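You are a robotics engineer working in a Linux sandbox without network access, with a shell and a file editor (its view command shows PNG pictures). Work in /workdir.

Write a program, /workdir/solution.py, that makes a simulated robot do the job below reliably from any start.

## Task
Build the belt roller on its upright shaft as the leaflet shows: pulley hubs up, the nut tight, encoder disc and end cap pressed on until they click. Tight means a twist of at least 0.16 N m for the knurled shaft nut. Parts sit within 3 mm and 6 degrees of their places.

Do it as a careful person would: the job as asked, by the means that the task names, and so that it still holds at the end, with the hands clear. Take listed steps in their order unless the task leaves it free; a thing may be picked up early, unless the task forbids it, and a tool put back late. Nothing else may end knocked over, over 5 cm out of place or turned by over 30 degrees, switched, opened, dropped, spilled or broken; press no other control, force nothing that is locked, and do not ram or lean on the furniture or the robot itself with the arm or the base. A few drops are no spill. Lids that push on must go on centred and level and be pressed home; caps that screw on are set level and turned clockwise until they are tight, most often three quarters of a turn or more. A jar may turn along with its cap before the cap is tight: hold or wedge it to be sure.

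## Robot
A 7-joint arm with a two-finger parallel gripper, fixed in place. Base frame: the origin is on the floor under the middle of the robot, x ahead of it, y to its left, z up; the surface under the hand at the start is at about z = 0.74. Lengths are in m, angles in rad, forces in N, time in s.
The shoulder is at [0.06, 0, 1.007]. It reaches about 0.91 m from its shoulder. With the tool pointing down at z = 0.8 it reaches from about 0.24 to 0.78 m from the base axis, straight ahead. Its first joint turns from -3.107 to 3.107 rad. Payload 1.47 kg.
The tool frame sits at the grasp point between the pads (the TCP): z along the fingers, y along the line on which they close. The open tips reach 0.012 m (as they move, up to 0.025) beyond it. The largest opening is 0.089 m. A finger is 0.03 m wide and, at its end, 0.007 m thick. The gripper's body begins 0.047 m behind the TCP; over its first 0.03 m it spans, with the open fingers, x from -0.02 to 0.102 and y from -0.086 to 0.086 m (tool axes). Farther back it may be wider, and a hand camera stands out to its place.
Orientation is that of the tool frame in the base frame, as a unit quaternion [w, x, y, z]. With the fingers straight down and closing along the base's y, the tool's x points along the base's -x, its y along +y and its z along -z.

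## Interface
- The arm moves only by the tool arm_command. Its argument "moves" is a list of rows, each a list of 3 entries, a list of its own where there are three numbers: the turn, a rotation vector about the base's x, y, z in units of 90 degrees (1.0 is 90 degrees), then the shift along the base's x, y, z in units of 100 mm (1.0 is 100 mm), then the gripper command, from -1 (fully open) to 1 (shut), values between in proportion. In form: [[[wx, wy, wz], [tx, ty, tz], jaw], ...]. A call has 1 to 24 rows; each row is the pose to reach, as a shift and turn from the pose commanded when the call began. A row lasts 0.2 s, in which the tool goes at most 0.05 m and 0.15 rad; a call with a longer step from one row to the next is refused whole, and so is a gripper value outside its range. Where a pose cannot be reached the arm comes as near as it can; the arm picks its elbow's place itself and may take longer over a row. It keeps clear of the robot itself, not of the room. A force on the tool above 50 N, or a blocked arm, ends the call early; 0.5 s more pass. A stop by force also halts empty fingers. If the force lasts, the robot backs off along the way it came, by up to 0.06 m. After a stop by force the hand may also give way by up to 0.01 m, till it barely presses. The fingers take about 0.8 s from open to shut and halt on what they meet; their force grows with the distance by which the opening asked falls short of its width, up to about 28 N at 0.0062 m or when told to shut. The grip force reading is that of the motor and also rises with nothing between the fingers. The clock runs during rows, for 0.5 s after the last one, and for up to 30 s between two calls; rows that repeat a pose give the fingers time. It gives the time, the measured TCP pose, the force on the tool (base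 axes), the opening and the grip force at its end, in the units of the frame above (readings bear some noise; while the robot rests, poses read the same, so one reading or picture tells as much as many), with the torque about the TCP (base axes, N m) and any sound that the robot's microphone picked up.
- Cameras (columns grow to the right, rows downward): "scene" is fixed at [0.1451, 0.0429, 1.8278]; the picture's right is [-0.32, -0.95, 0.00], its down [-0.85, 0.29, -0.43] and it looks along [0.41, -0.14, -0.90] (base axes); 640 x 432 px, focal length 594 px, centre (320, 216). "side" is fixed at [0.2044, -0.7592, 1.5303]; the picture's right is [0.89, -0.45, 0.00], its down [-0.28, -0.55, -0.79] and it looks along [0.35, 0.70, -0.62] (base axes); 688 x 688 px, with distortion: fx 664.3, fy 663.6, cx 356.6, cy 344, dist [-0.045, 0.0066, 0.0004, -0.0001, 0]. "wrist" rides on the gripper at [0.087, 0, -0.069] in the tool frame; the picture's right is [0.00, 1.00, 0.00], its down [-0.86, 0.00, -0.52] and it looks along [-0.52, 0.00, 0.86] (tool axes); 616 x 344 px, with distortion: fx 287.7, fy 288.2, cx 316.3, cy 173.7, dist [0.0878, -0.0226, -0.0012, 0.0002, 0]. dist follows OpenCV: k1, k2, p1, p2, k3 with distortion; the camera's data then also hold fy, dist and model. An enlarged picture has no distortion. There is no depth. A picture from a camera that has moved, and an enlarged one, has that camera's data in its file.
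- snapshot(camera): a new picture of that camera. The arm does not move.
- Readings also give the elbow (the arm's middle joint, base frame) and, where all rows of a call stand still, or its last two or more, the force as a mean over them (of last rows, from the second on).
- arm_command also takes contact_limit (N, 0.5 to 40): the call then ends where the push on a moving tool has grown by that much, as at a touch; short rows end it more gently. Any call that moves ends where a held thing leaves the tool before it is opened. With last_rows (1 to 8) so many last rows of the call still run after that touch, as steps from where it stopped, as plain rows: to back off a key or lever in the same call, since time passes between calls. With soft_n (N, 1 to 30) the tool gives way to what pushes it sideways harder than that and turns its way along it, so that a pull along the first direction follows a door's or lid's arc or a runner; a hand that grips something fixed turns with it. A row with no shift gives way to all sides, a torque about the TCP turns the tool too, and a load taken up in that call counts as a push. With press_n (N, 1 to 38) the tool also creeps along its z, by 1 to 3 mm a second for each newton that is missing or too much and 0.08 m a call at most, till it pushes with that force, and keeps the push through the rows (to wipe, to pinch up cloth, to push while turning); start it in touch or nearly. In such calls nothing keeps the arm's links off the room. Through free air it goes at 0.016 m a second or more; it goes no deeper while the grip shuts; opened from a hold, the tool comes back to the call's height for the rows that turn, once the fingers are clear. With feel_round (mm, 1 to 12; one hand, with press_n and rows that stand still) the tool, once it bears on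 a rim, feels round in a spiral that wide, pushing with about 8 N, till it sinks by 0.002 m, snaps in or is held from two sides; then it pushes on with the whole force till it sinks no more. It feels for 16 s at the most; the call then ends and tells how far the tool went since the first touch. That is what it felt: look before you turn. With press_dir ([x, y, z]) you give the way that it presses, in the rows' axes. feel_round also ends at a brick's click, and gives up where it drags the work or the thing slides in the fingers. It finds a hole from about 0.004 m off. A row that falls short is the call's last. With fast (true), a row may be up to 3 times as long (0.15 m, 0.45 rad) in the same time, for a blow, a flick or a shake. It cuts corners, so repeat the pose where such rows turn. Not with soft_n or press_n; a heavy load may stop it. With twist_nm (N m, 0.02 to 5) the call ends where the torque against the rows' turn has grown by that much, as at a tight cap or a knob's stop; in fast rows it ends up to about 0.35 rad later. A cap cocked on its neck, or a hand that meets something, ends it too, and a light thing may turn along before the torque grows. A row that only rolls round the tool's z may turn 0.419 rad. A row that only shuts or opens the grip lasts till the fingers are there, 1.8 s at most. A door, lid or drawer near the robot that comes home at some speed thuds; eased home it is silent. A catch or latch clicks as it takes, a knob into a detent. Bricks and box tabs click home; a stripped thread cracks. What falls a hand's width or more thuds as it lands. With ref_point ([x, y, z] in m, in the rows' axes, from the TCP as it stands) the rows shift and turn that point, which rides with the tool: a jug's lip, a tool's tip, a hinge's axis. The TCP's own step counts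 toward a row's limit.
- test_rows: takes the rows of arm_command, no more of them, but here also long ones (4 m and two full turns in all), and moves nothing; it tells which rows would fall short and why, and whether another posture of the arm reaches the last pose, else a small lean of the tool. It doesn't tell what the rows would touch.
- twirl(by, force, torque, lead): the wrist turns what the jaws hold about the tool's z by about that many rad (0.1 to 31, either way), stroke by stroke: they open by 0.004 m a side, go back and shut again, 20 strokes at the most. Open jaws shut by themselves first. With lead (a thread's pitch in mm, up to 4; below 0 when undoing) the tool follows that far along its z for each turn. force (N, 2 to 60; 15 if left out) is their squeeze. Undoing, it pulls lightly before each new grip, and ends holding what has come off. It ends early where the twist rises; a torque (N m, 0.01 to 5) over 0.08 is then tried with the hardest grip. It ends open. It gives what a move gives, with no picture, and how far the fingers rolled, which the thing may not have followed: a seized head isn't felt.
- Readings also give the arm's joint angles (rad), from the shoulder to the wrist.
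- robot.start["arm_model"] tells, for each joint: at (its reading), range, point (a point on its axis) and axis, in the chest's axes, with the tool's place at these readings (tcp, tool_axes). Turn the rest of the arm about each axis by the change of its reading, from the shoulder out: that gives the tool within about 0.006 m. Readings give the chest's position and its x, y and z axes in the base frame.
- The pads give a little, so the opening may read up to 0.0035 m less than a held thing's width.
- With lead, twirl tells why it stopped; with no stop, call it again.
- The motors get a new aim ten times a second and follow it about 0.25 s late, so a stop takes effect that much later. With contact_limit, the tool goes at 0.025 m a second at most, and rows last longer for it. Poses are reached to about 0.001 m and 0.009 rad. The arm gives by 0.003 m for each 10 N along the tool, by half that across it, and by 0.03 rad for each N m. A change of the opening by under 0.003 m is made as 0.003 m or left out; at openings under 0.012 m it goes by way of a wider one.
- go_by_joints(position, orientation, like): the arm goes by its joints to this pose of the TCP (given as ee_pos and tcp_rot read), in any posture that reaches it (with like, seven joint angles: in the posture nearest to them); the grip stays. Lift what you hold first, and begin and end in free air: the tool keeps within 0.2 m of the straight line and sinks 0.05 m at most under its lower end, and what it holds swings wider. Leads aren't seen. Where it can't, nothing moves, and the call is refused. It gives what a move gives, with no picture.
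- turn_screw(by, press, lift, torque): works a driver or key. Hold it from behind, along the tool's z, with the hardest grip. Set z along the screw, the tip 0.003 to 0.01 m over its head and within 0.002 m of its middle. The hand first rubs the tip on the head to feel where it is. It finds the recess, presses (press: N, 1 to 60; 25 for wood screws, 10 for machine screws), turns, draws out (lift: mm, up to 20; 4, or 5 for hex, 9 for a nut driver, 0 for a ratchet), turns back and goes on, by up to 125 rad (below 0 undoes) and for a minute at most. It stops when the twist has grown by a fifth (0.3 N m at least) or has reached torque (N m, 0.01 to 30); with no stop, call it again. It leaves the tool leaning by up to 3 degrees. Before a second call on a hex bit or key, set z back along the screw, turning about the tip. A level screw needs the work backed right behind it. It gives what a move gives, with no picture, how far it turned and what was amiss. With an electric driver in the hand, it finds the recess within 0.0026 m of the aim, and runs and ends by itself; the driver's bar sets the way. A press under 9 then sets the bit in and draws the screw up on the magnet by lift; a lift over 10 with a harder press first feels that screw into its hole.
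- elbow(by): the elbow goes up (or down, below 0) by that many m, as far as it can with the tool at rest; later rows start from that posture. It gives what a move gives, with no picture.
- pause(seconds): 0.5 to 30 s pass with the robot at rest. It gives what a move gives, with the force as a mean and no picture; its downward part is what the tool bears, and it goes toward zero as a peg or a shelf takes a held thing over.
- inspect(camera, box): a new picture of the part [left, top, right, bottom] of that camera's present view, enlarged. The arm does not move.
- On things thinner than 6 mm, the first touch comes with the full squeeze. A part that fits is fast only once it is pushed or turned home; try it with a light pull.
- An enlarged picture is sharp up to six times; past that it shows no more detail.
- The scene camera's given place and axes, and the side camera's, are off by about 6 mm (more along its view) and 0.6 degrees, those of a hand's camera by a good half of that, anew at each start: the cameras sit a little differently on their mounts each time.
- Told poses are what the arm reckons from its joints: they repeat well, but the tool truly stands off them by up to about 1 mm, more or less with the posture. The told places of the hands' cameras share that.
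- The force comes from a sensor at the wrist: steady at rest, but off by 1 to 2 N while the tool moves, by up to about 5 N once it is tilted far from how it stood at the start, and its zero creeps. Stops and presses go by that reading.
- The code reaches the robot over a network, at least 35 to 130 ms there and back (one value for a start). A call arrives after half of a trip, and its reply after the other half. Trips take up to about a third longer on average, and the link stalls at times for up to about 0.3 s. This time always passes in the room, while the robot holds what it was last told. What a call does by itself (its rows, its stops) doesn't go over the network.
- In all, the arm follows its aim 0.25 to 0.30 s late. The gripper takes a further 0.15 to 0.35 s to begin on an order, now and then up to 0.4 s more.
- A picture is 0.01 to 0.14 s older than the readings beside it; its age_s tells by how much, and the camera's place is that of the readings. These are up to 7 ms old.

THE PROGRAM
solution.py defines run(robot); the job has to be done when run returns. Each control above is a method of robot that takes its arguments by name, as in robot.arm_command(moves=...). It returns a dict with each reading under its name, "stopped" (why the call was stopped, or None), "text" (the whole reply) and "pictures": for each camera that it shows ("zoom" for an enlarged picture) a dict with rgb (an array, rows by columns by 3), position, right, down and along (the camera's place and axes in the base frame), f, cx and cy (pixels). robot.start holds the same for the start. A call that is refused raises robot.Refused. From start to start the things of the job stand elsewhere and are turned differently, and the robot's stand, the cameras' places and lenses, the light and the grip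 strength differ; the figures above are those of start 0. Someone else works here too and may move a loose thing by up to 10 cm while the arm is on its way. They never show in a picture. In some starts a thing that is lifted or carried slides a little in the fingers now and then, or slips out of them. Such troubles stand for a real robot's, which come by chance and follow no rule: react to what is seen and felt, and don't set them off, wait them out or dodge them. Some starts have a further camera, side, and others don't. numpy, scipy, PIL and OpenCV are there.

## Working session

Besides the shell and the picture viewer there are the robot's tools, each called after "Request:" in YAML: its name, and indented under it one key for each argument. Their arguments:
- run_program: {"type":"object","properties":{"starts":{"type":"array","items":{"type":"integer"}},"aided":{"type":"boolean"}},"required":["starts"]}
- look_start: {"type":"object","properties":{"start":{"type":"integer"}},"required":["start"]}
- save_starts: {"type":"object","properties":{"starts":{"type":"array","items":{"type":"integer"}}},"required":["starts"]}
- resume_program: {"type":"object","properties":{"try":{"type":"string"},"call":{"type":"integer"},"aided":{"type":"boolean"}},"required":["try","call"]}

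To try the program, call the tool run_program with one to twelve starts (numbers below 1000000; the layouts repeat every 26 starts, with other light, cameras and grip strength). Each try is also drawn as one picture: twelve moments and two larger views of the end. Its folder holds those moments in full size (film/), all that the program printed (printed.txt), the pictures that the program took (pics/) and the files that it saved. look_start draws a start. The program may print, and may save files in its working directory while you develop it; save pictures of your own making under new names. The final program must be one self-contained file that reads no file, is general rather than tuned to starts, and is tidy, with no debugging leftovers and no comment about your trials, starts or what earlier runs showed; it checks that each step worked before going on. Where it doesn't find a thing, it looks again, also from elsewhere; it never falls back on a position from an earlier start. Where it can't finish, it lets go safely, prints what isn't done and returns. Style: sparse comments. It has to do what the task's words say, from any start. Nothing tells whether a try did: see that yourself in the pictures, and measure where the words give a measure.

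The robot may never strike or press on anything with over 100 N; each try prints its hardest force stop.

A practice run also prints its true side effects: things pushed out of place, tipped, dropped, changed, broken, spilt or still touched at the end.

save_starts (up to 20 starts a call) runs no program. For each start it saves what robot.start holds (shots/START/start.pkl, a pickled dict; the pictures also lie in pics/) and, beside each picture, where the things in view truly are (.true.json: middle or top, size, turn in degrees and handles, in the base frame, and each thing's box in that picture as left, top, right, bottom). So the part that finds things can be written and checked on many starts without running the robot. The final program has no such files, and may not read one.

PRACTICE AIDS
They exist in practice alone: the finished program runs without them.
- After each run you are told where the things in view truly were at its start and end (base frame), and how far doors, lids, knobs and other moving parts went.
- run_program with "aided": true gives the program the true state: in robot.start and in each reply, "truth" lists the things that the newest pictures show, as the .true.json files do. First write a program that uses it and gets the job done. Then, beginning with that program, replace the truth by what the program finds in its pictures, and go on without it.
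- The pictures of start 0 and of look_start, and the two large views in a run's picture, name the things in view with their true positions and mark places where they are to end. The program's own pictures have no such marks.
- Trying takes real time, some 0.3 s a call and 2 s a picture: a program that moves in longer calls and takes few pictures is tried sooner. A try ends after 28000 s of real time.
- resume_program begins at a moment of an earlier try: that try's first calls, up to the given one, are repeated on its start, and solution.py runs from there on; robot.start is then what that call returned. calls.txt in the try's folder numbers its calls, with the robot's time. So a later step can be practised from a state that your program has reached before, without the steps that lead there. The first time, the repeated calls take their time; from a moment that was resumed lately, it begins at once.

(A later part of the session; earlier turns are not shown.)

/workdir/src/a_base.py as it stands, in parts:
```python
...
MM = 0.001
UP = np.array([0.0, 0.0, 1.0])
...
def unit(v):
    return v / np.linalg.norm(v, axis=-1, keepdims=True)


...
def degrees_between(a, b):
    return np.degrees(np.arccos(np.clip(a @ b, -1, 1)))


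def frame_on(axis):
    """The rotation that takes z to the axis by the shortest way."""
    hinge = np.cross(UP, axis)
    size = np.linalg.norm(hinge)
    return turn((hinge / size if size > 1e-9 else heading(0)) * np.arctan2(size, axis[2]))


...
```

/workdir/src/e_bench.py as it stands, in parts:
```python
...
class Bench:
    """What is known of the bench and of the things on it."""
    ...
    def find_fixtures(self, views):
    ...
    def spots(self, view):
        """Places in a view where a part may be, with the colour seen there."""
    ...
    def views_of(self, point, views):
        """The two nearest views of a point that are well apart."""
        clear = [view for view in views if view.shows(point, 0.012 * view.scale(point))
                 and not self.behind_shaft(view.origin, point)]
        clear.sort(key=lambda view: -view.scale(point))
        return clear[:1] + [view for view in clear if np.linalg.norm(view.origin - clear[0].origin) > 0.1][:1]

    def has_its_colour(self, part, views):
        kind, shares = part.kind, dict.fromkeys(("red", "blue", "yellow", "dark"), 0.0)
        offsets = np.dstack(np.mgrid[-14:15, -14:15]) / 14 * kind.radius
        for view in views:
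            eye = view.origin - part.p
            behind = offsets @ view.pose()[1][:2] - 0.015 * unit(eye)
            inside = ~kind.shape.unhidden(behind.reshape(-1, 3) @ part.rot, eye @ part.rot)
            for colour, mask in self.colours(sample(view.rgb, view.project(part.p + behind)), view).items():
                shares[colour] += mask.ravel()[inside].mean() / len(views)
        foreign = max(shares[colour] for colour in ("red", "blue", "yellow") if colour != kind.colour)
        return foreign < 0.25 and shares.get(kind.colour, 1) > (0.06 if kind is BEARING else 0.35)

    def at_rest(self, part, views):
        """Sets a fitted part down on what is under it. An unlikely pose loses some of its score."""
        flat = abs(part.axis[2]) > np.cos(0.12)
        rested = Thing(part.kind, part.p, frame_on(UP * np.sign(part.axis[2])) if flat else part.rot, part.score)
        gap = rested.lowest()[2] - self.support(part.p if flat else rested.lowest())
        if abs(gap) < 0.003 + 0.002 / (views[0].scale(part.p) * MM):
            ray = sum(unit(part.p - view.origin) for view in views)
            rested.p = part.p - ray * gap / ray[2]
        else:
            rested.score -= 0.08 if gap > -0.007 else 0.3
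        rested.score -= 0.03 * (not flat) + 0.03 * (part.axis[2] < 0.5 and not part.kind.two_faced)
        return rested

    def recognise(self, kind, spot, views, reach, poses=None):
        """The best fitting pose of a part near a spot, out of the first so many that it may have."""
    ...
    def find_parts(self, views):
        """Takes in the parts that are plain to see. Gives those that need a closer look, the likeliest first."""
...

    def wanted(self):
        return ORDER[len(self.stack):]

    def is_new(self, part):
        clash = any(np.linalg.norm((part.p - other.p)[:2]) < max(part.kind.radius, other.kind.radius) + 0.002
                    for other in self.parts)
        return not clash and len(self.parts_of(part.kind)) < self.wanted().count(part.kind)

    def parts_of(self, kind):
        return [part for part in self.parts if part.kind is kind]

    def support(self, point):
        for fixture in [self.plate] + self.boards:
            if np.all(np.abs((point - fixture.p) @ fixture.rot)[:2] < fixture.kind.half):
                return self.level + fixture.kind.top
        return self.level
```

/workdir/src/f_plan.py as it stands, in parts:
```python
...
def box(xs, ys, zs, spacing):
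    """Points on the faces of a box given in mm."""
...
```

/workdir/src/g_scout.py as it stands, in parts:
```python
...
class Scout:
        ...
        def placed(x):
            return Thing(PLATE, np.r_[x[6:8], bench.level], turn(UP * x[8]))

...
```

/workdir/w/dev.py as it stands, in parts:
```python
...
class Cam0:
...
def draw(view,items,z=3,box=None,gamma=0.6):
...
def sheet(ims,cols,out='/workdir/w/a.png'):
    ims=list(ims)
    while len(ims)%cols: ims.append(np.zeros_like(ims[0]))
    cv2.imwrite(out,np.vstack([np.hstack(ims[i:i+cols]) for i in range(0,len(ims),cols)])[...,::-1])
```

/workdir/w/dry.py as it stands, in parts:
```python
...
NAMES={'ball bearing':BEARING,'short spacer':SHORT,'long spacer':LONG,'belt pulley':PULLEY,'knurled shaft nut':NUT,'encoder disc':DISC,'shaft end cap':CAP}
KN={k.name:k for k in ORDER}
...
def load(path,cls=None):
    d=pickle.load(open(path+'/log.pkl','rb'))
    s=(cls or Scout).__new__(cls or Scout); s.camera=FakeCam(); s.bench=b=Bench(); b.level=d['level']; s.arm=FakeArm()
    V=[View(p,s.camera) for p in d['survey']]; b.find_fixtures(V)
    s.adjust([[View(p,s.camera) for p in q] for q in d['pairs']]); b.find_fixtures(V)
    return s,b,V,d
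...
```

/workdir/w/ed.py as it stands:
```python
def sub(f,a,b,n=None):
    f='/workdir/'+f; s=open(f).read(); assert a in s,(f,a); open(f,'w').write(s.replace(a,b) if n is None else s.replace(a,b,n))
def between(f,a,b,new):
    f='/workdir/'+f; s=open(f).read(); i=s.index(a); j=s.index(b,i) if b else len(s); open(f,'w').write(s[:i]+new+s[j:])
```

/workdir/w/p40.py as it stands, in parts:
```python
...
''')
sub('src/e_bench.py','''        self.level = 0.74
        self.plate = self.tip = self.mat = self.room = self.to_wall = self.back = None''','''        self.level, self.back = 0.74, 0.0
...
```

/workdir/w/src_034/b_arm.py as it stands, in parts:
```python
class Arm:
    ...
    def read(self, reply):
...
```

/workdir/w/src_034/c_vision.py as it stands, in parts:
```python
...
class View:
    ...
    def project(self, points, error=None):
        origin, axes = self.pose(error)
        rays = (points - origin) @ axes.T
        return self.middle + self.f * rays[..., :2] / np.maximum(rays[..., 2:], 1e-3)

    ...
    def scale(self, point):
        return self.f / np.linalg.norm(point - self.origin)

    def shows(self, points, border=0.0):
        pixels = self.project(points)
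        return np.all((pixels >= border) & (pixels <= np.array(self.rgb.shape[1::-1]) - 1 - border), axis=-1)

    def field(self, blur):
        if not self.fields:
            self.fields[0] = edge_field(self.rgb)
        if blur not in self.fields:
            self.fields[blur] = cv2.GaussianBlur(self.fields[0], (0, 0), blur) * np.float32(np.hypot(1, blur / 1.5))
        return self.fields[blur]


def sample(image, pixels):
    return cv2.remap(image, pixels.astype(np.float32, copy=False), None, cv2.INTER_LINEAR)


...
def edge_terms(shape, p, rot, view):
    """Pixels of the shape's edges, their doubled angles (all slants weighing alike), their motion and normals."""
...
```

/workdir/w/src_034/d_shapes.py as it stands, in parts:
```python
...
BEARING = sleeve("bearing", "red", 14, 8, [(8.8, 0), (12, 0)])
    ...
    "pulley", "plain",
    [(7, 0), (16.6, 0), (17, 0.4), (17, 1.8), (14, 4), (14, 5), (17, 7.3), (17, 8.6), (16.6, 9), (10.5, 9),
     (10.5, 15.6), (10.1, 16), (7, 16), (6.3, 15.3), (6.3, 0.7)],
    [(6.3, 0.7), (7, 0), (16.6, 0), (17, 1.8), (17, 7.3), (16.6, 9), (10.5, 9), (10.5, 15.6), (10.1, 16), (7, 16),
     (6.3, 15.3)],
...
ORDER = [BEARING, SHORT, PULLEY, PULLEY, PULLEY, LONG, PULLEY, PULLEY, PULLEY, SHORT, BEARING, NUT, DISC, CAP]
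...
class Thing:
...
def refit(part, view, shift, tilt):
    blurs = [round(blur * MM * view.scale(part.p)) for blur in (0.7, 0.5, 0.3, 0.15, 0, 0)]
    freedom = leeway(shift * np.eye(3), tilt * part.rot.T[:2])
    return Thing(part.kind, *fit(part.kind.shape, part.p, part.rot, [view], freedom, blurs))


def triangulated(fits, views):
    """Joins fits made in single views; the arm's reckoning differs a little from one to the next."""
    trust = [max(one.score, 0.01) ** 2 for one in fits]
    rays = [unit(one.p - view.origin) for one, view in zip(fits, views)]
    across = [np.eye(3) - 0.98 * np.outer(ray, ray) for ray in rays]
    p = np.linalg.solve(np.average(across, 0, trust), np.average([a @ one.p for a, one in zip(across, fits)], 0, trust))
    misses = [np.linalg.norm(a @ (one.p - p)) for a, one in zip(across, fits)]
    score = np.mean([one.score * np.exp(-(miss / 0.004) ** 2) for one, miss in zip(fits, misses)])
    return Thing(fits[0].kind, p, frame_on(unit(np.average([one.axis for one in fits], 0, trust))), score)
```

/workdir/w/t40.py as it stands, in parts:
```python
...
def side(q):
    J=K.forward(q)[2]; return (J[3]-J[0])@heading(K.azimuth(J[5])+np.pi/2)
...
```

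```bash
cd /workdir; head -8 runs/046_start161/trace.txt | cut -c1-200; head -8 runs/046_start161/calls.txt; cat > w/t3.py <<'E'
exec(open('w/dry.py').read())
DATA=[]
for path in sorted(glob.glob('runs/046_*')):
    s,b,V,d=load(path)
    if path.endswith('157'): print(d['truth'][0])
    for name,p,rot,vs,T in d['side']:
        T=[t for t in T if NAMES.get(t['name']) is KN[name]]
        key='centre' if 'centre' in T[0] else 'middle'
        t=min(T,key=lambda t:np.linalg.norm(np.array(t[key])-p)); W=[View(v,s.camera) for v in vs]
        f=b.recognise(KN[name],p,W[:2],0.008)
        print(path[-3:],name,len(W),'off',((np.array(t[key])-p)*1000).round(),t.get('tilt'),'-> err',((f.p-t[key])*1000).round(),'ang',round(degrees_between(f.axis,rot[:,2])),'score',round(f.score,2),b.has_its_colour(f,W[:2]))
E
OMP_NUM_THREADS=1 python w/t3.py
```

```text
[2 4s] ready [ 0.  -0.6 -0.   2.3 -0.   1.1  0. ]
[19 21s] ready [ 0.  -0.6  0.   2.3 -0.   1.1  0. ]
[37 45s]     arm_command {'contact_limit': 3} [0.4456 0.0942 0.7643] F [-0.3 -0.1  0.6] open 0.0277 stopped in row 15: the force on the tool changed by as much as was ask
[42 55s] TROUBLE in get_ready it found no way there; nothing moved
[43 57s] ready [ 0.  -0.6 -0.   2.3  0.   1.1  0. ]
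[44 58s] ready [-0.  -0.6 -0.   2.3  0.   1.1 -0. ]
[61 76s] ready [-0.  -0.6  0.   2.3 -0.   1.1  0. ]
[79 100s]     arm_command {'contact_limit': 3} [0.4507 0.1141 0.7644] F [-0.3  0.   0.8] open 0.0285 stopped in row 15: the force on the tool changed by as much as was ask
1 0.1 s snapshot
2 3.5 s go_by_joints
3 4.4 s arm_command
4 6.0 s arm_command
5 6.0 s inspect
6 7.8 s arm_command
7 7.9 s inspect
8 9.3 s arm_command
{'name': 'ball bearing', 'centre': [0.384, -0.037, 0.744], 'size': [0.028, 0.028, 0.008], 'yaw': -28.0, 'tilt': 0, 'foot_top_z': [0.74, 0.748]}
157 pulley 4 off [ 2. -0.  1.] 90 -> err [ 0.  2. -0.] ang 1 score 0.13 True
157 pulley 4 off [ 1. -2.  0.] 90 -> err [-1.  1. -0.] ang 1 score 0.24 True
157 pulley 4 off [-1. -1.  1.] 90 -> err [-1.  1. -0.] ang 0 score 0.25 True
157 bearing 4 off [-12.   1. -10.] 0 -> err [-1. -0. -0.] ang 60 score 0.52 True
157 bearing 4 off [ 1.  1. -1.] 90 -> err [-0.  0. -0.] ang 1 score 0.35 False
157 nut 4 off [2. 0. 1.] 90 -> err [ 4. -2. -1.] ang 148 score 0.11 True
157 long spacer 4 off [ 1. -0. -0.] 90 -> err [-1. -0.  0.] ang 1 score 0.44 True
159 pulley 4 off [0. 2. 0.] 90 -> err [-0.  2. -7.] ang 1 score 0.07 True
159 pulley 4 off [ 2. -0. -0.] 90 -> err [-0. -0.  1.] ang 0 score 0.32 True
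159 pulley 4 off [-3.  0.  0.] 90 -> err [-0. -0. -0.] ang 0 score 0.31 True
159 bearing 4 off [ 1.  1. -1.] 90 -> err [-0.  0. -0.] ang 0 score 0.42 True
159 bearing 4 off [-1.  1. -1.] 90 -> err [ 0.  0. -0.] ang 180 score 0.45 True
159 nut 4 off [0. 1. 0.] 90 -> err [ 0. -0. -0.] ang 0 score 0.32 True
159 long spacer 4 off [ 1. -1.  1.] 90 -> err [-1. -1. -1.] ang 0 score 0.47 True
160 pulley 4 off [-3. -1. -1.] 90 -> err [-0. -0.  1.] ang 1 score 0.33 True
160 pulley 4 off [0. 1. 1.] 90 -> err [-2. -0. -4.] ang 140 score 0.06 True
160 pulley 4 off [ 4. -3. -1.] 90 -> err [-1.  0.  1.] ang 1 score 0.32 True
160 bearing 4 off [-0. -1. -1.] 90 -> err [ 0. -0. -0.] ang 0 score 0.41 False
160 nut 4 off [ 1. -1. -0.] 90 -> err [ 0.  0. -0.] ang 0 score 0.3 True
160 long spacer 4 off [ 0.  0. -0.] 90 -> err [-1.  0.  0.] ang 0 score 0.49 True
161 pulley 4 off [ 0. -0. -0.] 90 -> err [-1.  0.  0.] ang 0 score 0.21 True
161 pulley 4 off [ 2.  0. -0.] 90 -> err [-1. -0.  0.] ang 1 score 0.3 True
161 bearing 4 off [-0.  3. -0.] 90 -> err [-0.  0. -1.] ang 1 score 0.46 True
161 bearing 4 off [ 1. -1. -1.] 90 -> err [-0.  0. -1.] ang 1 score 0.39 False
161 nut 4 off [ 4. -1.  1.] 90 -> err [-1. -0. -1.] ang 0 score 0.38 True
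161 long spacer 4 off [0. 0. 0.] 90 -> err [-1.  0. -0.] ang 180 score 0.37 True
162 pulley 4 off [2. 2. 0.] 90 -> err [ 0. -0.  0.] ang 1 score 0.32 True
162 pulley 4 off [-2.  1. -0.] 90 -> err [-1. -1.  0.] ang 0 score 0.32 True
162 pulley 4 off [-0. -1.  0.] 90 -> err [ 0. -0.  0.] ang 0 score 0.25 True
162 bearing 4 off [-0.  3. -1.] 90 -> err [-2. -3. -6.] ang 0 score 0.12 False
162 nut 4 off [-3.  1. -1.] 90 -> err [0. 0. 1.] ang 1 score 0.22 True
162 long spacer 4 off [ 1. -1.  0.] 90 -> err [-0. -1. -0.] ang 0 score 0.53 True
163 pulley 4 off [5. 3. 0.] 90 -> err [ 0. -0. -0.] ang 2 score 0.37 True
163 pulley 4 off [ 0. -1.  1.] 90 -> err [-1.  2. -5.] ang 1 score 0.07 True
163 pulley 4 off [ 2. -0.  0.] 90 -> err [ 0. -0. -0.] ang 1 score 0.38 True
163 bearing 4 off [-11.   1. -10.] 0 -> err [-0. -0. -0.] ang 60 score 0.54 True
163 bearing 4 off [ 1. -2. -1.] 90 -> err [-1.  1. -0.] ang 1 score 0.26 False
163 nut 4 off [-1.  1.  1.] 90 -> err [ 1. -1. -0.] ang 1 score 0.36 True
163 long spacer 4 off [-2. -1.  1.] 90 -> err [ 0. -0. -1.] ang 180 score 0.56 True
```

```bash
cd /workdir; cat > w/side.py <<'E'
exec(open('w/dry.py').read())
def side_data():
    if os.path.exists('w/side.pkl'): return pickle.load(open('w/side.pkl','rb'))
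    D=[]
    for path in sorted(glob.glob('runs/046_*')):
        s,b,V,d=load(path)
        for name,p,rot,vs,T in d['side']:
            t=min([t for t in T if NAMES.get(t['name']) is KN[name]],key=lambda t:np.linalg.norm(np.array(t['centre'])-p))
            if t['tilt']>80: D.append((path[-3:],name,np.array(t['centre']),rot[:,2],vs,s.camera.error,b.level,b.mat))
    for path in ('runs/045_start156','runs/045_start157'):
        s,b,V,d=load(path)
        for name,p,rot,vs in d['close']:
            for t in ([0.499,-0.057,0.757],[0.48,-0.02,0.757],[0.516,-0.079,0.757]):
                if name=='pulley' and abs(rot[2,2])<0.1 and len(vs)==2 and np.linalg.norm(p-t)<0.006: D.append((path[-3:]+'b',name,np.array(t),rot[:,2],vs,s.camera.error,b.level,b.mat))
    pickle.dump(D,open('w/side.pkl','wb')); return D
def bench_of(level,mat):
    b=Bench(); b.level=level; b.mat=mat; b.support=lambda p:level; return b
E
cat > w/t4.py <<'E'
exec(open('w/side.py').read())
ims=[]
for i,(tag,name,p,axis,vs,err,level,mat) in enumerate(side_data()):
    W=[View(v,Cam0(err)) for v in vs]; t=Thing(KN[name],p,frame_on(axis)); F=[refit(t,v,0.0007,0.02) for v in W]
    print(i,tag,name,[round(f.score,2) for f in F],[round(np.degrees(np.arcsin(unit(v.origin-p)@axis))) for v in W])
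    if (tag,name) in (('157','nut'),) or i in (0,6,14,32): 
        for v,f in list(zip(W,F))[:2]:
            pix,dbl,_,_=edge_terms(f.kind.shape,f.p,f.rot,v); r=(sample(v.field(0),pix[None])[0]*unit(dbl)).sum(1)
            u,w=v.project(p); h=int(0.024*v.scale(p)); box=[int(u)-h,int(w)-h,int(u)+h,int(w)+h]; z=330/(2*h)
            im=cv2.resize(draw(v,[],z,box,0.8),(330,330)); im2=im.copy()
            for (a,c),x in zip(pix,r): cv2.circle(im2,(int((a-box[0]+.5)*z),int((c-box[1]+.5)*z)),1,(0,0,255) if x>0.35 else (255,0,0),-1)
            ims+=[im,im2]
sheet(ims[:16],4)
E
OMP_NUM_THREADS=1 python w/t4.py
```

```text
0 157 pulley [0.2, 0.27, 0.33, 0.37] [-7, 14, 22, -21]
1 157 pulley [0.31, 0.28, 0.22, 0.26] [20, -17, 7, -10]
2 157 pulley [0.35, 0.27, 0.24, 0.24] [18, -19, -1, 7]
3 157 bearing [0.36, 0.42, 0.42, 0.46] [-2, 11, 26, -19]
4 157 nut [0.24, 0.24, 0.43, 0.37] [4, 5, 27, -21]
5 157 long spacer [0.5, 0.44, 0.47, 0.42] [17, -11, 17, -8]
6 159 pulley [0.18, 0.35, 0.41, 0.36] [-4, 13, 24, -19]
7 159 pulley [0.37, 0.37, 0.24, 0.17] [-18, 19, -6, 0]
8 159 pulley [0.36, 0.38, 0.2, 0.2] [-20, 18, -4, -2]
9 159 bearing [0.43, 0.49, 0.5, 0.51] [-9, 16, 20, -17]
10 159 bearing [0.5, 0.45, 0.43, 0.24] [19, -15, 12, -4]
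11 159 nut [0.42, 0.36, 0.32, 0.39] [16, -19, -10, 13]
12 159 long spacer [0.51, 0.45, 0.59, 0.52] [12, -4, 24, -15]
13 160 pulley [0.37, 0.42, 0.3, 0.23] [-16, 19, 9, -1]
14 160 pulley [0.29, 0.21, 0.42, 0.44] [7, 4, 28, -18]
15 160 pulley [0.42, 0.34, 0.42, 0.32] [18, -12, 16, -7]
16 160 bearing [0.39, 0.5, 0.5, 0.5] [-6, 14, 22, -19]
17 160 nut [0.43, 0.3, 0.38, 0.47] [15, -7, -13, 21]
18 160 long spacer [0.51, 0.43, 0.57, 0.52] [14, -6, 23, -13]
19 161 pulley [0.36, 0.25, 0.42, 0.43] [10, -1, 25, -17]
20 161 pulley [0.45, 0.27, 0.27, 0.46] [18, -13, -8, 16]
21 161 bearing [0.5, 0.47, 0.53, 0.5] [16, -10, 18, -11]
22 161 bearing [0.34, 0.46, 0.52, 0.52] [-2, 9, 25, -20]
23 161 nut [0.5, 0.4, 0.33, 0.24] [20, -17, 8, -2]
24 161 long spacer [0.48, 0.48, 0.6, 0.6] [1, -9, -26, 23]
25 162 pulley [0.38, 0.38, 0.35, 0.29] [-15, 19, -12, 10]
26 162 pulley [0.4, 0.35, 0.22, 0.23] [19, -18, 3, 4]
27 162 pulley [0.36, 0.27, 0.38, 0.32] [17, -8, 20, -10]
28 162 bearing [0.44, 0.4, 0.54, 0.49] [11, -1, 26, -17]
29 162 nut [0.26, 0.35, 0.4, 0.47] [4, 7, -20, 28]
30 162 long spacer [0.56, 0.57, 0.49, 0.47] [17, -19, -5, 10]
31 163 pulley [0.44, 0.43, 0.31, 0.43] [16, -19, -9, 11]
32 163 pulley [0.21, 0.36, 0.42, 0.44] [0, 9, 26, -20]
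33 163 pulley [0.46, 0.41, 0.23, 0.28] [20, -18, 4, 3]
34 163 bearing [0.29, 0.49, 0.49, 0.5] [-3, 11, 25, -22]
35 163 nut [0.4, 0.44, 0.24, 0.28] [-19, 19, 0, -4]
36 163 long spacer [0.61, 0.58, 0.44, 0.52] [19, -19, -1, 5]
37 156b pulley [0.31, 0.3] [10, -16]
38 157b pulley [0.27, 0.26] [-17, 10]
39 157b pulley [0.19, 0.11] [-18, 9]
```

View /workdir/w/a.png

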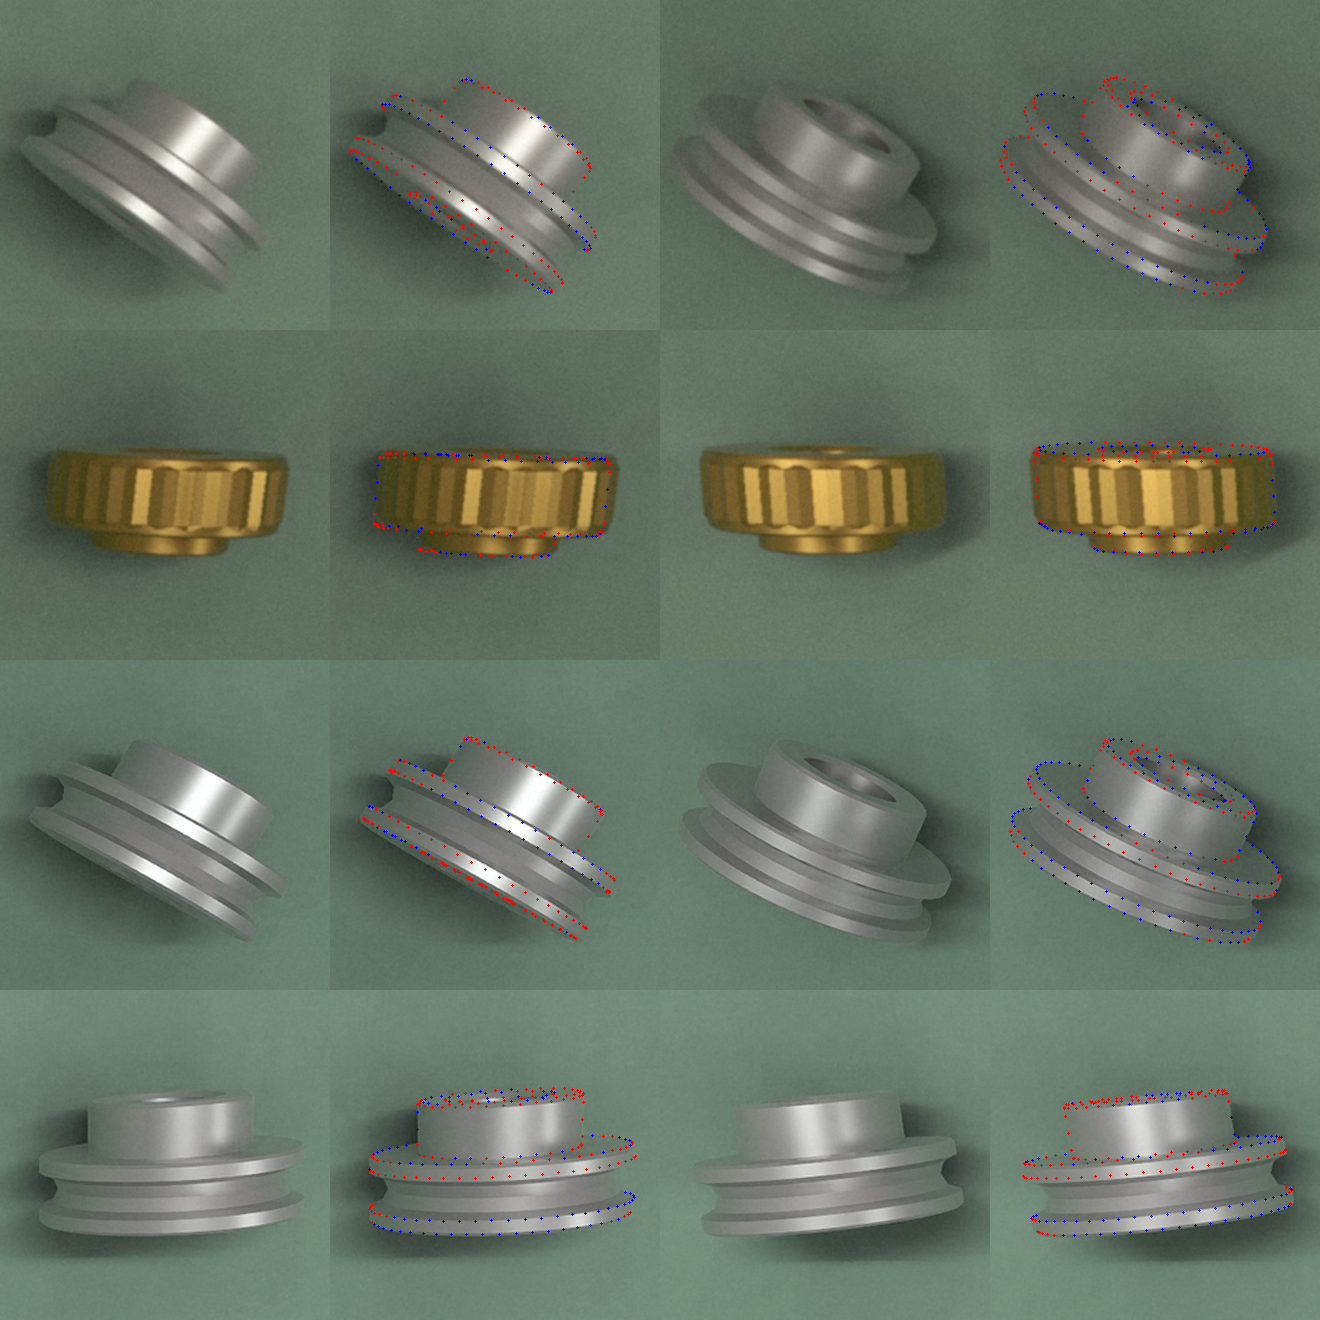

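```bash
cd /workdir; cat > w/t5.py <<'E'
exec(open('w/side.py').read())
# radial profile of edge strength along the axis, on the outer envelope of the part
def profile(name,env,zs):
    kind=KN[name]; acc=[]
    for tag,nm,p,axis,vs,err,level,mat in side_data():
        if nm!=name or tag.endswith('b'): continue
        for v in [View(x,Cam0(err)) for x in vs]:
            f=refit(Thing(kind,p,frame_on(axis)),v,0.0007,0.02); eye=f.rot.T@(v.origin-f.p); a=np.arctan2(eye[1],eye[0])+np.linspace(-0.8,0.8,41)
            el=np.degrees(np.arcsin(unit(eye)[2]))
            if abs(el)>12: continue
            g=cv2.GaussianBlur(np.sqrt(v.rgb.astype(np.float32).mean(2)+6),(0,0),0.5)
            P=np.stack([np.outer(env(zs),np.cos(a)),np.outer(env(zs),np.sin(a)),np.outer(zs-kind.height/MM/2,a*0+1)],-1)*MM
            I=sample(g,v.project(f.placed(P))); e=np.abs(np.gradient(I,axis=0)).mean(1); acc.append(e/e.max())
    ref=acc[0]
    for it in range(3):
        acc=[np.roll(e,max(range(-10,11),key=lambda k:np.roll(e,k)@ref)) for e in acc]; ref=np.mean(acc,0)
    pk=[i for i in range(1,len(zs)-1) if ref[i]>ref[i-1] and ref[i]>=ref[i+1] and ref[i]>0.1]
    print(name,len(acc),[(round(zs[i],2),round(ref[i],2)) for i in pk])
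profile('pulley',lambda z:np.interp(z,[0,1.8,4,5,7.3,9.3,9.31,20],[17,17,14,14,17,17,10.5,10.5]),np.arange(-2,18,0.05))
profile('nut',lambda z:np.interp(z,[0,2.7,2.71,20],[9,9,15,15]),np.arange(-2,15,0.05))
profile('bearing',lambda z:z*0+14,np.arange(-2,10,0.05))
E
OMP_NUM_THREADS=1 python w/t5.py
```

```text
pulley 30 [(0.2, 0.2), (0.6, 0.39), (2.3, 0.49), (3.1, 0.2), (4.7, 0.13), (6.45, 0.24), (7.2, 0.47), (8.95, 0.37), (9.3, 0.53), (9.55, 0.18), (9.75, 0.51), (15.85, 0.32)]
nut 10 [(-0.5, 0.13), (0.15, 0.28), (2.45, 0.63), (2.75, 0.61), (3.1, 0.35), (3.85, 0.17), (4.0, 0.18), (4.35, 0.27), (11.25, 0.31), (11.7, 0.2), (12.4, 0.36), (12.65, 0.28)]
bearing 14 [(-1.1, 0.13), (-0.9, 0.13), (-0.15, 0.6), (0.25, 0.78), (7.55, 0.86), (8.0, 0.38), (8.45, 0.12), (9.1, 0.11), (9.25, 0.11)]
```

```bash
cd /workdir; cp -r src w/src_044; cat > w/t6.py <<'E'
exec(open('w/side.py').read())
import multiprocessing as mp
if len(sys.argv)>1: exec(open(sys.argv[1]).read())
D=side_data()
def one(i):
    tag,name,p,axis,vs,err,level,mat=D[i]; b=bench_of(level,mat); W=[View(v,Cam0(err)) for v in vs]; out=[]
    for views in ([W[:2],W] if len(W)>2 else [W]):
        f=b.recognise(KN[name],p+[0.003,-0.003,0],views,0.008); a=degrees_between(f.axis,axis); a=min(a,180-a) if f.kind.two_faced else a
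        out.append((round(f.score,2),np.linalg.norm(f.p-p)<0.0028 and a<8,b.has_its_colour(f,views)))
    return out
with mp.get_context('fork').Pool(2) as pool: R=pool.map(one,[i for i in range(len(D))],1)
for name in ('pulley','bearing','nut','long spacer'):
    for k in (0,1):
        print(name,2+2*k,' '.join(f"{r[k][0]:.2f}{'' if r[k][1] else 'X'}{'' if r[k][2] else 'c'}" for r,d in zip(R,D) if d[1]==name and len(r)>k))
E
cat > w/p44.py <<'E'
exec(open('w/ed.py').read())
sub('src/d_shapes.py','(17, 1.8), (14, 4), (14, 5), (17, 7.3)','(17, 2), (14, 4), (14, 5), (17, 7)')
sub('src/d_shapes.py','(17, 1.8), (17, 7.3)','(17, 2), (17, 7)')
sub('src/d_shapes.py','''    score = np.mean([one.score * np.exp(-(miss / 0.004) ** 2) for one, miss in zip(fits, misses)])
''','''    score = np.mean(sorted(one.score * np.exp(-(miss / 0.004) ** 2) for one, miss in zip(fits, misses))[-2:])
''')
E
python w/p44.py; time OMP_NUM_THREADS=1 python w/t6.py
```

```text
pulley 2 0.16 0.28 0.29 0.28 0.39 0.38 0.39 0.25 0.40 0.29 0.36 0.38 0.37 0.32 0.45 0.13X 0.46 0.30 0.26 0.14X
pulley 4 0.34 0.27 0.29 0.40 0.38 0.38 0.37 0.42 0.42 0.44 0.45 0.39 0.38 0.37 0.46 0.43 0.46
bearing 2 0.27Xc 0.27 0.45 0.41c 0.46 0.39c 0.38c 0.27c
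bearing 4 0.42 0.48 0.45 0.47 0.48 0.50 0.49 0.47
nut 2 0.18 0.32 0.30 0.38 0.23 0.36
nut 4 0.35 0.34 0.38 0.38 0.36 0.36
long spacer 2 0.44 0.46 0.49 0.46 0.53 0.56
long spacer 4 0.45 0.53 0.53 0.57 0.53 0.56
real	0m23.175s
user	0m44.877s
sys	0m0.468s
```

```bash
cd /workdir; cat > w/p45.py <<'E'
exec(open('w/ed.py').read())
sub('src/e_bench.py','0.03 * (part.axis[2] < 0.5 and not part.kind.two_faced)','0.03 * (part.axis[2] < -0.3 and not part.kind.two_faced)')
sub('src/e_bench.py','''        return foreign < 0.25 and shares.get(kind.colour, 1) > (0.06 if kind is BEARING else 0.35)
''','''        least = 0.06 * (abs(part.axis[2]) > 0.3) if kind is BEARING else 0.35  # A bearing's faces alone are red.
        return foreign < 0.25 and shares.get(kind.colour, 1) >= least
''')
sub('src/e_bench.py','''    def wanted(self):''','''    def strays(self, views):
        """Places where something shows that no known part accounts for, the plainest first."""
        points = np.array([point for view in views for _, point in self.spots(view)]).reshape(-1, 3)
        for part in self.parts:
            points = points[np.linalg.norm((points - part.p)[:, :2], axis=1) > part.kind.radius + 0.012]
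        while len(points):
            near = np.linalg.norm(points[:, None] - points, axis=-1) < 0.014
            middle = points[near[near.sum(1).argmax()]].mean(0)
            yield middle
            points = points[np.linalg.norm(points - middle, axis=1) > 0.025]

    def missing(self):
        return [kind for kind in dict.fromkeys(self.wanted()) if len(self.parts_of(kind)) < self.wanted().count(kind)]

    def wanted(self):''')
sub('src/e_bench.py','''        return not clash and len(self.parts_of(part.kind)) < self.wanted().count(part.kind)''','''        return not clash and part.kind in self.missing()''')
E
python w/p45.py; cat > w/t7.py <<'E'
exec(open('w/dry.py').read())
import multiprocessing as mp
def one(job):
    path,k=job; s,b,V,d=load(path); out=[]
    if k is not None: n,vs=d['surveys'][k]; V=[View(v,s.camera) for v in vs]; b.stack=ORDER[:n]; b.find_fixtures(V)
    D=b.find_parts(V); T=[t for t in d.get('truth') or [] if t['name'] in NAMES]
    def what(p):
        t=min(T,key=lambda t:np.linalg.norm(t['centre'][:2]-p[:2]),default=None)
        if t is None or np.linalg.norm(t['centre'][:2]-p[:2])>0.02: return '-'
        return t['name'].split()[-1][:3]+str(t['tilt'])+':'+str(round(np.linalg.norm(t['centre'][:2]-p[:2])*1000))
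    for p in filter(b.is_new,D):
        if p.score>0.34: b.parts.append(p)
    wrong=[(p.kind.name,what(p.p),round(p.score,2),round(degrees_between(p.axis,UP))) for p in b.parts if T and (what(p.p)[:3]!=[n for n in NAMES if NAMES[n] is p.kind][0].split()[-1][:3])]
    allp=np.array([pt for v in V for _,pt in b.spots(v)])
    S=list(b.strays(V))
    return f"{path[5:]} parts {len(b.parts)}/{len(b.wanted())} wrong {wrong} doubts {[(p.kind.name[:3],what(p.p)) for p in D if b.is_new(p)]}\n    strays {len(S)}: "+' '.join(f"{what(p)}/{(np.linalg.norm(allp-p,axis=1)<0.014).sum()}"+('' if b.support(p)==b.level else 'F') for p in S[:14])
jobs=[(p,0) for p in sorted(glob.glob('runs/046_*'))]+[(p,None) for p in sorted(glob.glob('runs/044_*'))]
with mp.get_context('fork').Pool(2) as pool: print('\n'.join(pool.map(one,jobs,1)))
E
OMP_NUM_THREADS=1 python w/t7.py
```

```text
046_start157 parts 14/14 wrong [('nut', '-', 0.81, 0), ('pulley', '-', 0.56, 0), ('pulley', '-', 0.56, 0), ('pulley', '-', 0.52, 0), ('long spacer', '-', 0.56, 0), ('bearing', '-', 0.59, 0), ('bearing', '-', 0.58, 0)] doubts []
    strays 6: -/2 -/2 -/2F -/1 -/1 -/1
046_start159 parts 8/14 wrong [] doubts [('bea', 'bea90:0'), ('nut', 'nut90:0')]
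    strays 22: nut90:1/12 pul90:3/9 -/6F -/6F bea90:0/5 pul90:0/5 -/4F -/4 -/4 -/4F bea90:1/4 pul90:1/4 -/2 -/2F
046_start160 parts 9/14 wrong [] doubts [('bea', 'bea90:2'), ('pul', 'pul90:0')]
    strays 21: -/10F -/8F bea90:2/7 -/6F nut90:1/6 pul90:2/6 -/4F -/4F -/8F pul90:3/4 pul90:2/4 -/4F -/4 -/4F
046_start161 parts 10/14 wrong [] doubts []
    strays 21: pul90:3/11 -/4F -/4F -/4F bea90:2/4 pul90:2/4 -/4F -/4F bea90:1/3 -/2 -/2 -/2 -/2F -/2
046_start162 parts 9/14 wrong [] doubts [('pul', 'pul90:1'), ('pul', 'pul90:1')]
    strays 17: nut90:1/12 bea90:2/8 pul90:3/6 pul90:3/5 -/4F -/4F -/4 pul90:2/4 -/4F -/4F -/2 -/2F -/2F -/2F
046_start163 parts 8/14 wrong [] doubts [('enc', 'dis0:0'), ('nut', 'nut90:1'), ('pul', 'pul90:0'), ('enc', 'pul90:8')]
    strays 20: dis0:2/15 bea90:0/8 pul90:3/6 -/8F -/6F nut90:2/6 pul90:2/4 pul90:2/4 -/4 -/2 -/2F -/2F -/2F -/2F
044_start150 parts 14/14 wrong [] doubts []
    strays 11: -/4 -/4F -/2F -/2 -/2F -/2 -/2 -/2 -/2 -/2F -/2F
044_start152 parts 13/14 wrong [] doubts [('pul', '-')]
    strays 19: -/6 -/3F -/4 -/2 -/2 -/2F -/2F -/2 -/2F -/2F -/2 -/2 -/2 -/2
044_start154 parts 14/14 wrong [] doubts []
    strays 13: -/4F -/4F -/2F -/2 -/2 -/2F -/2 -/2 -/2F -/2 -/2 -/1 -/1
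044_start155 parts 14/14 wrong [] doubts []
    strays 14: -/10F -/4F -/2F -/2 -/2 -/2 -/2F -/2 -/2 -/2F -/2F -/2 -/1F -/1F
044_start165 parts 14/14 wrong [] doubts []
    strays 10: -/6F -/4 -/4 -/2F -/2 -/2 -/2F -/2F -/2F -/2F
044_start167 parts 13/14 wrong [] doubts [('lon', '-')]
    strays 10: -/15 -/4F -/2F -/2 -/2 -/1 -/1 -/1 -/1 -/1
```

```bash
cd /workdir; cat > w/t8.py <<'E'
exec(open('w/dry.py').read())
ims=[]
for path in ('runs/046_start160','runs/044_start155'):
    s,b,V,d=load(path)
    if '046' in path: n,vs=d['surveys'][0]; V=[View(v,s.camera) for v in vs]; b.find_fixtures(V)
    D=b.find_parts(V)
    for p in filter(b.is_new,D):
        if p.score>0.34: b.parts.append(p)
    for p in list(b.strays(V))[:12]:
        near=b.views_of(p,V) or [v for v in V if v.shows(p)]
        v=near[0]; u,w=v.project(p); h=int(0.04*v.scale(p)); im=cv2.resize(draw(v,[],3,[u-h,w-h,u+h,w+h],0.8),(210,210)); cv2.circle(im,(105,105),3,(255,0,0),-1); ims.append(im)
sheet(ims,6)
E
OMP_NUM_THREADS=1 python w/t8.py
```

```text
(no output)
```

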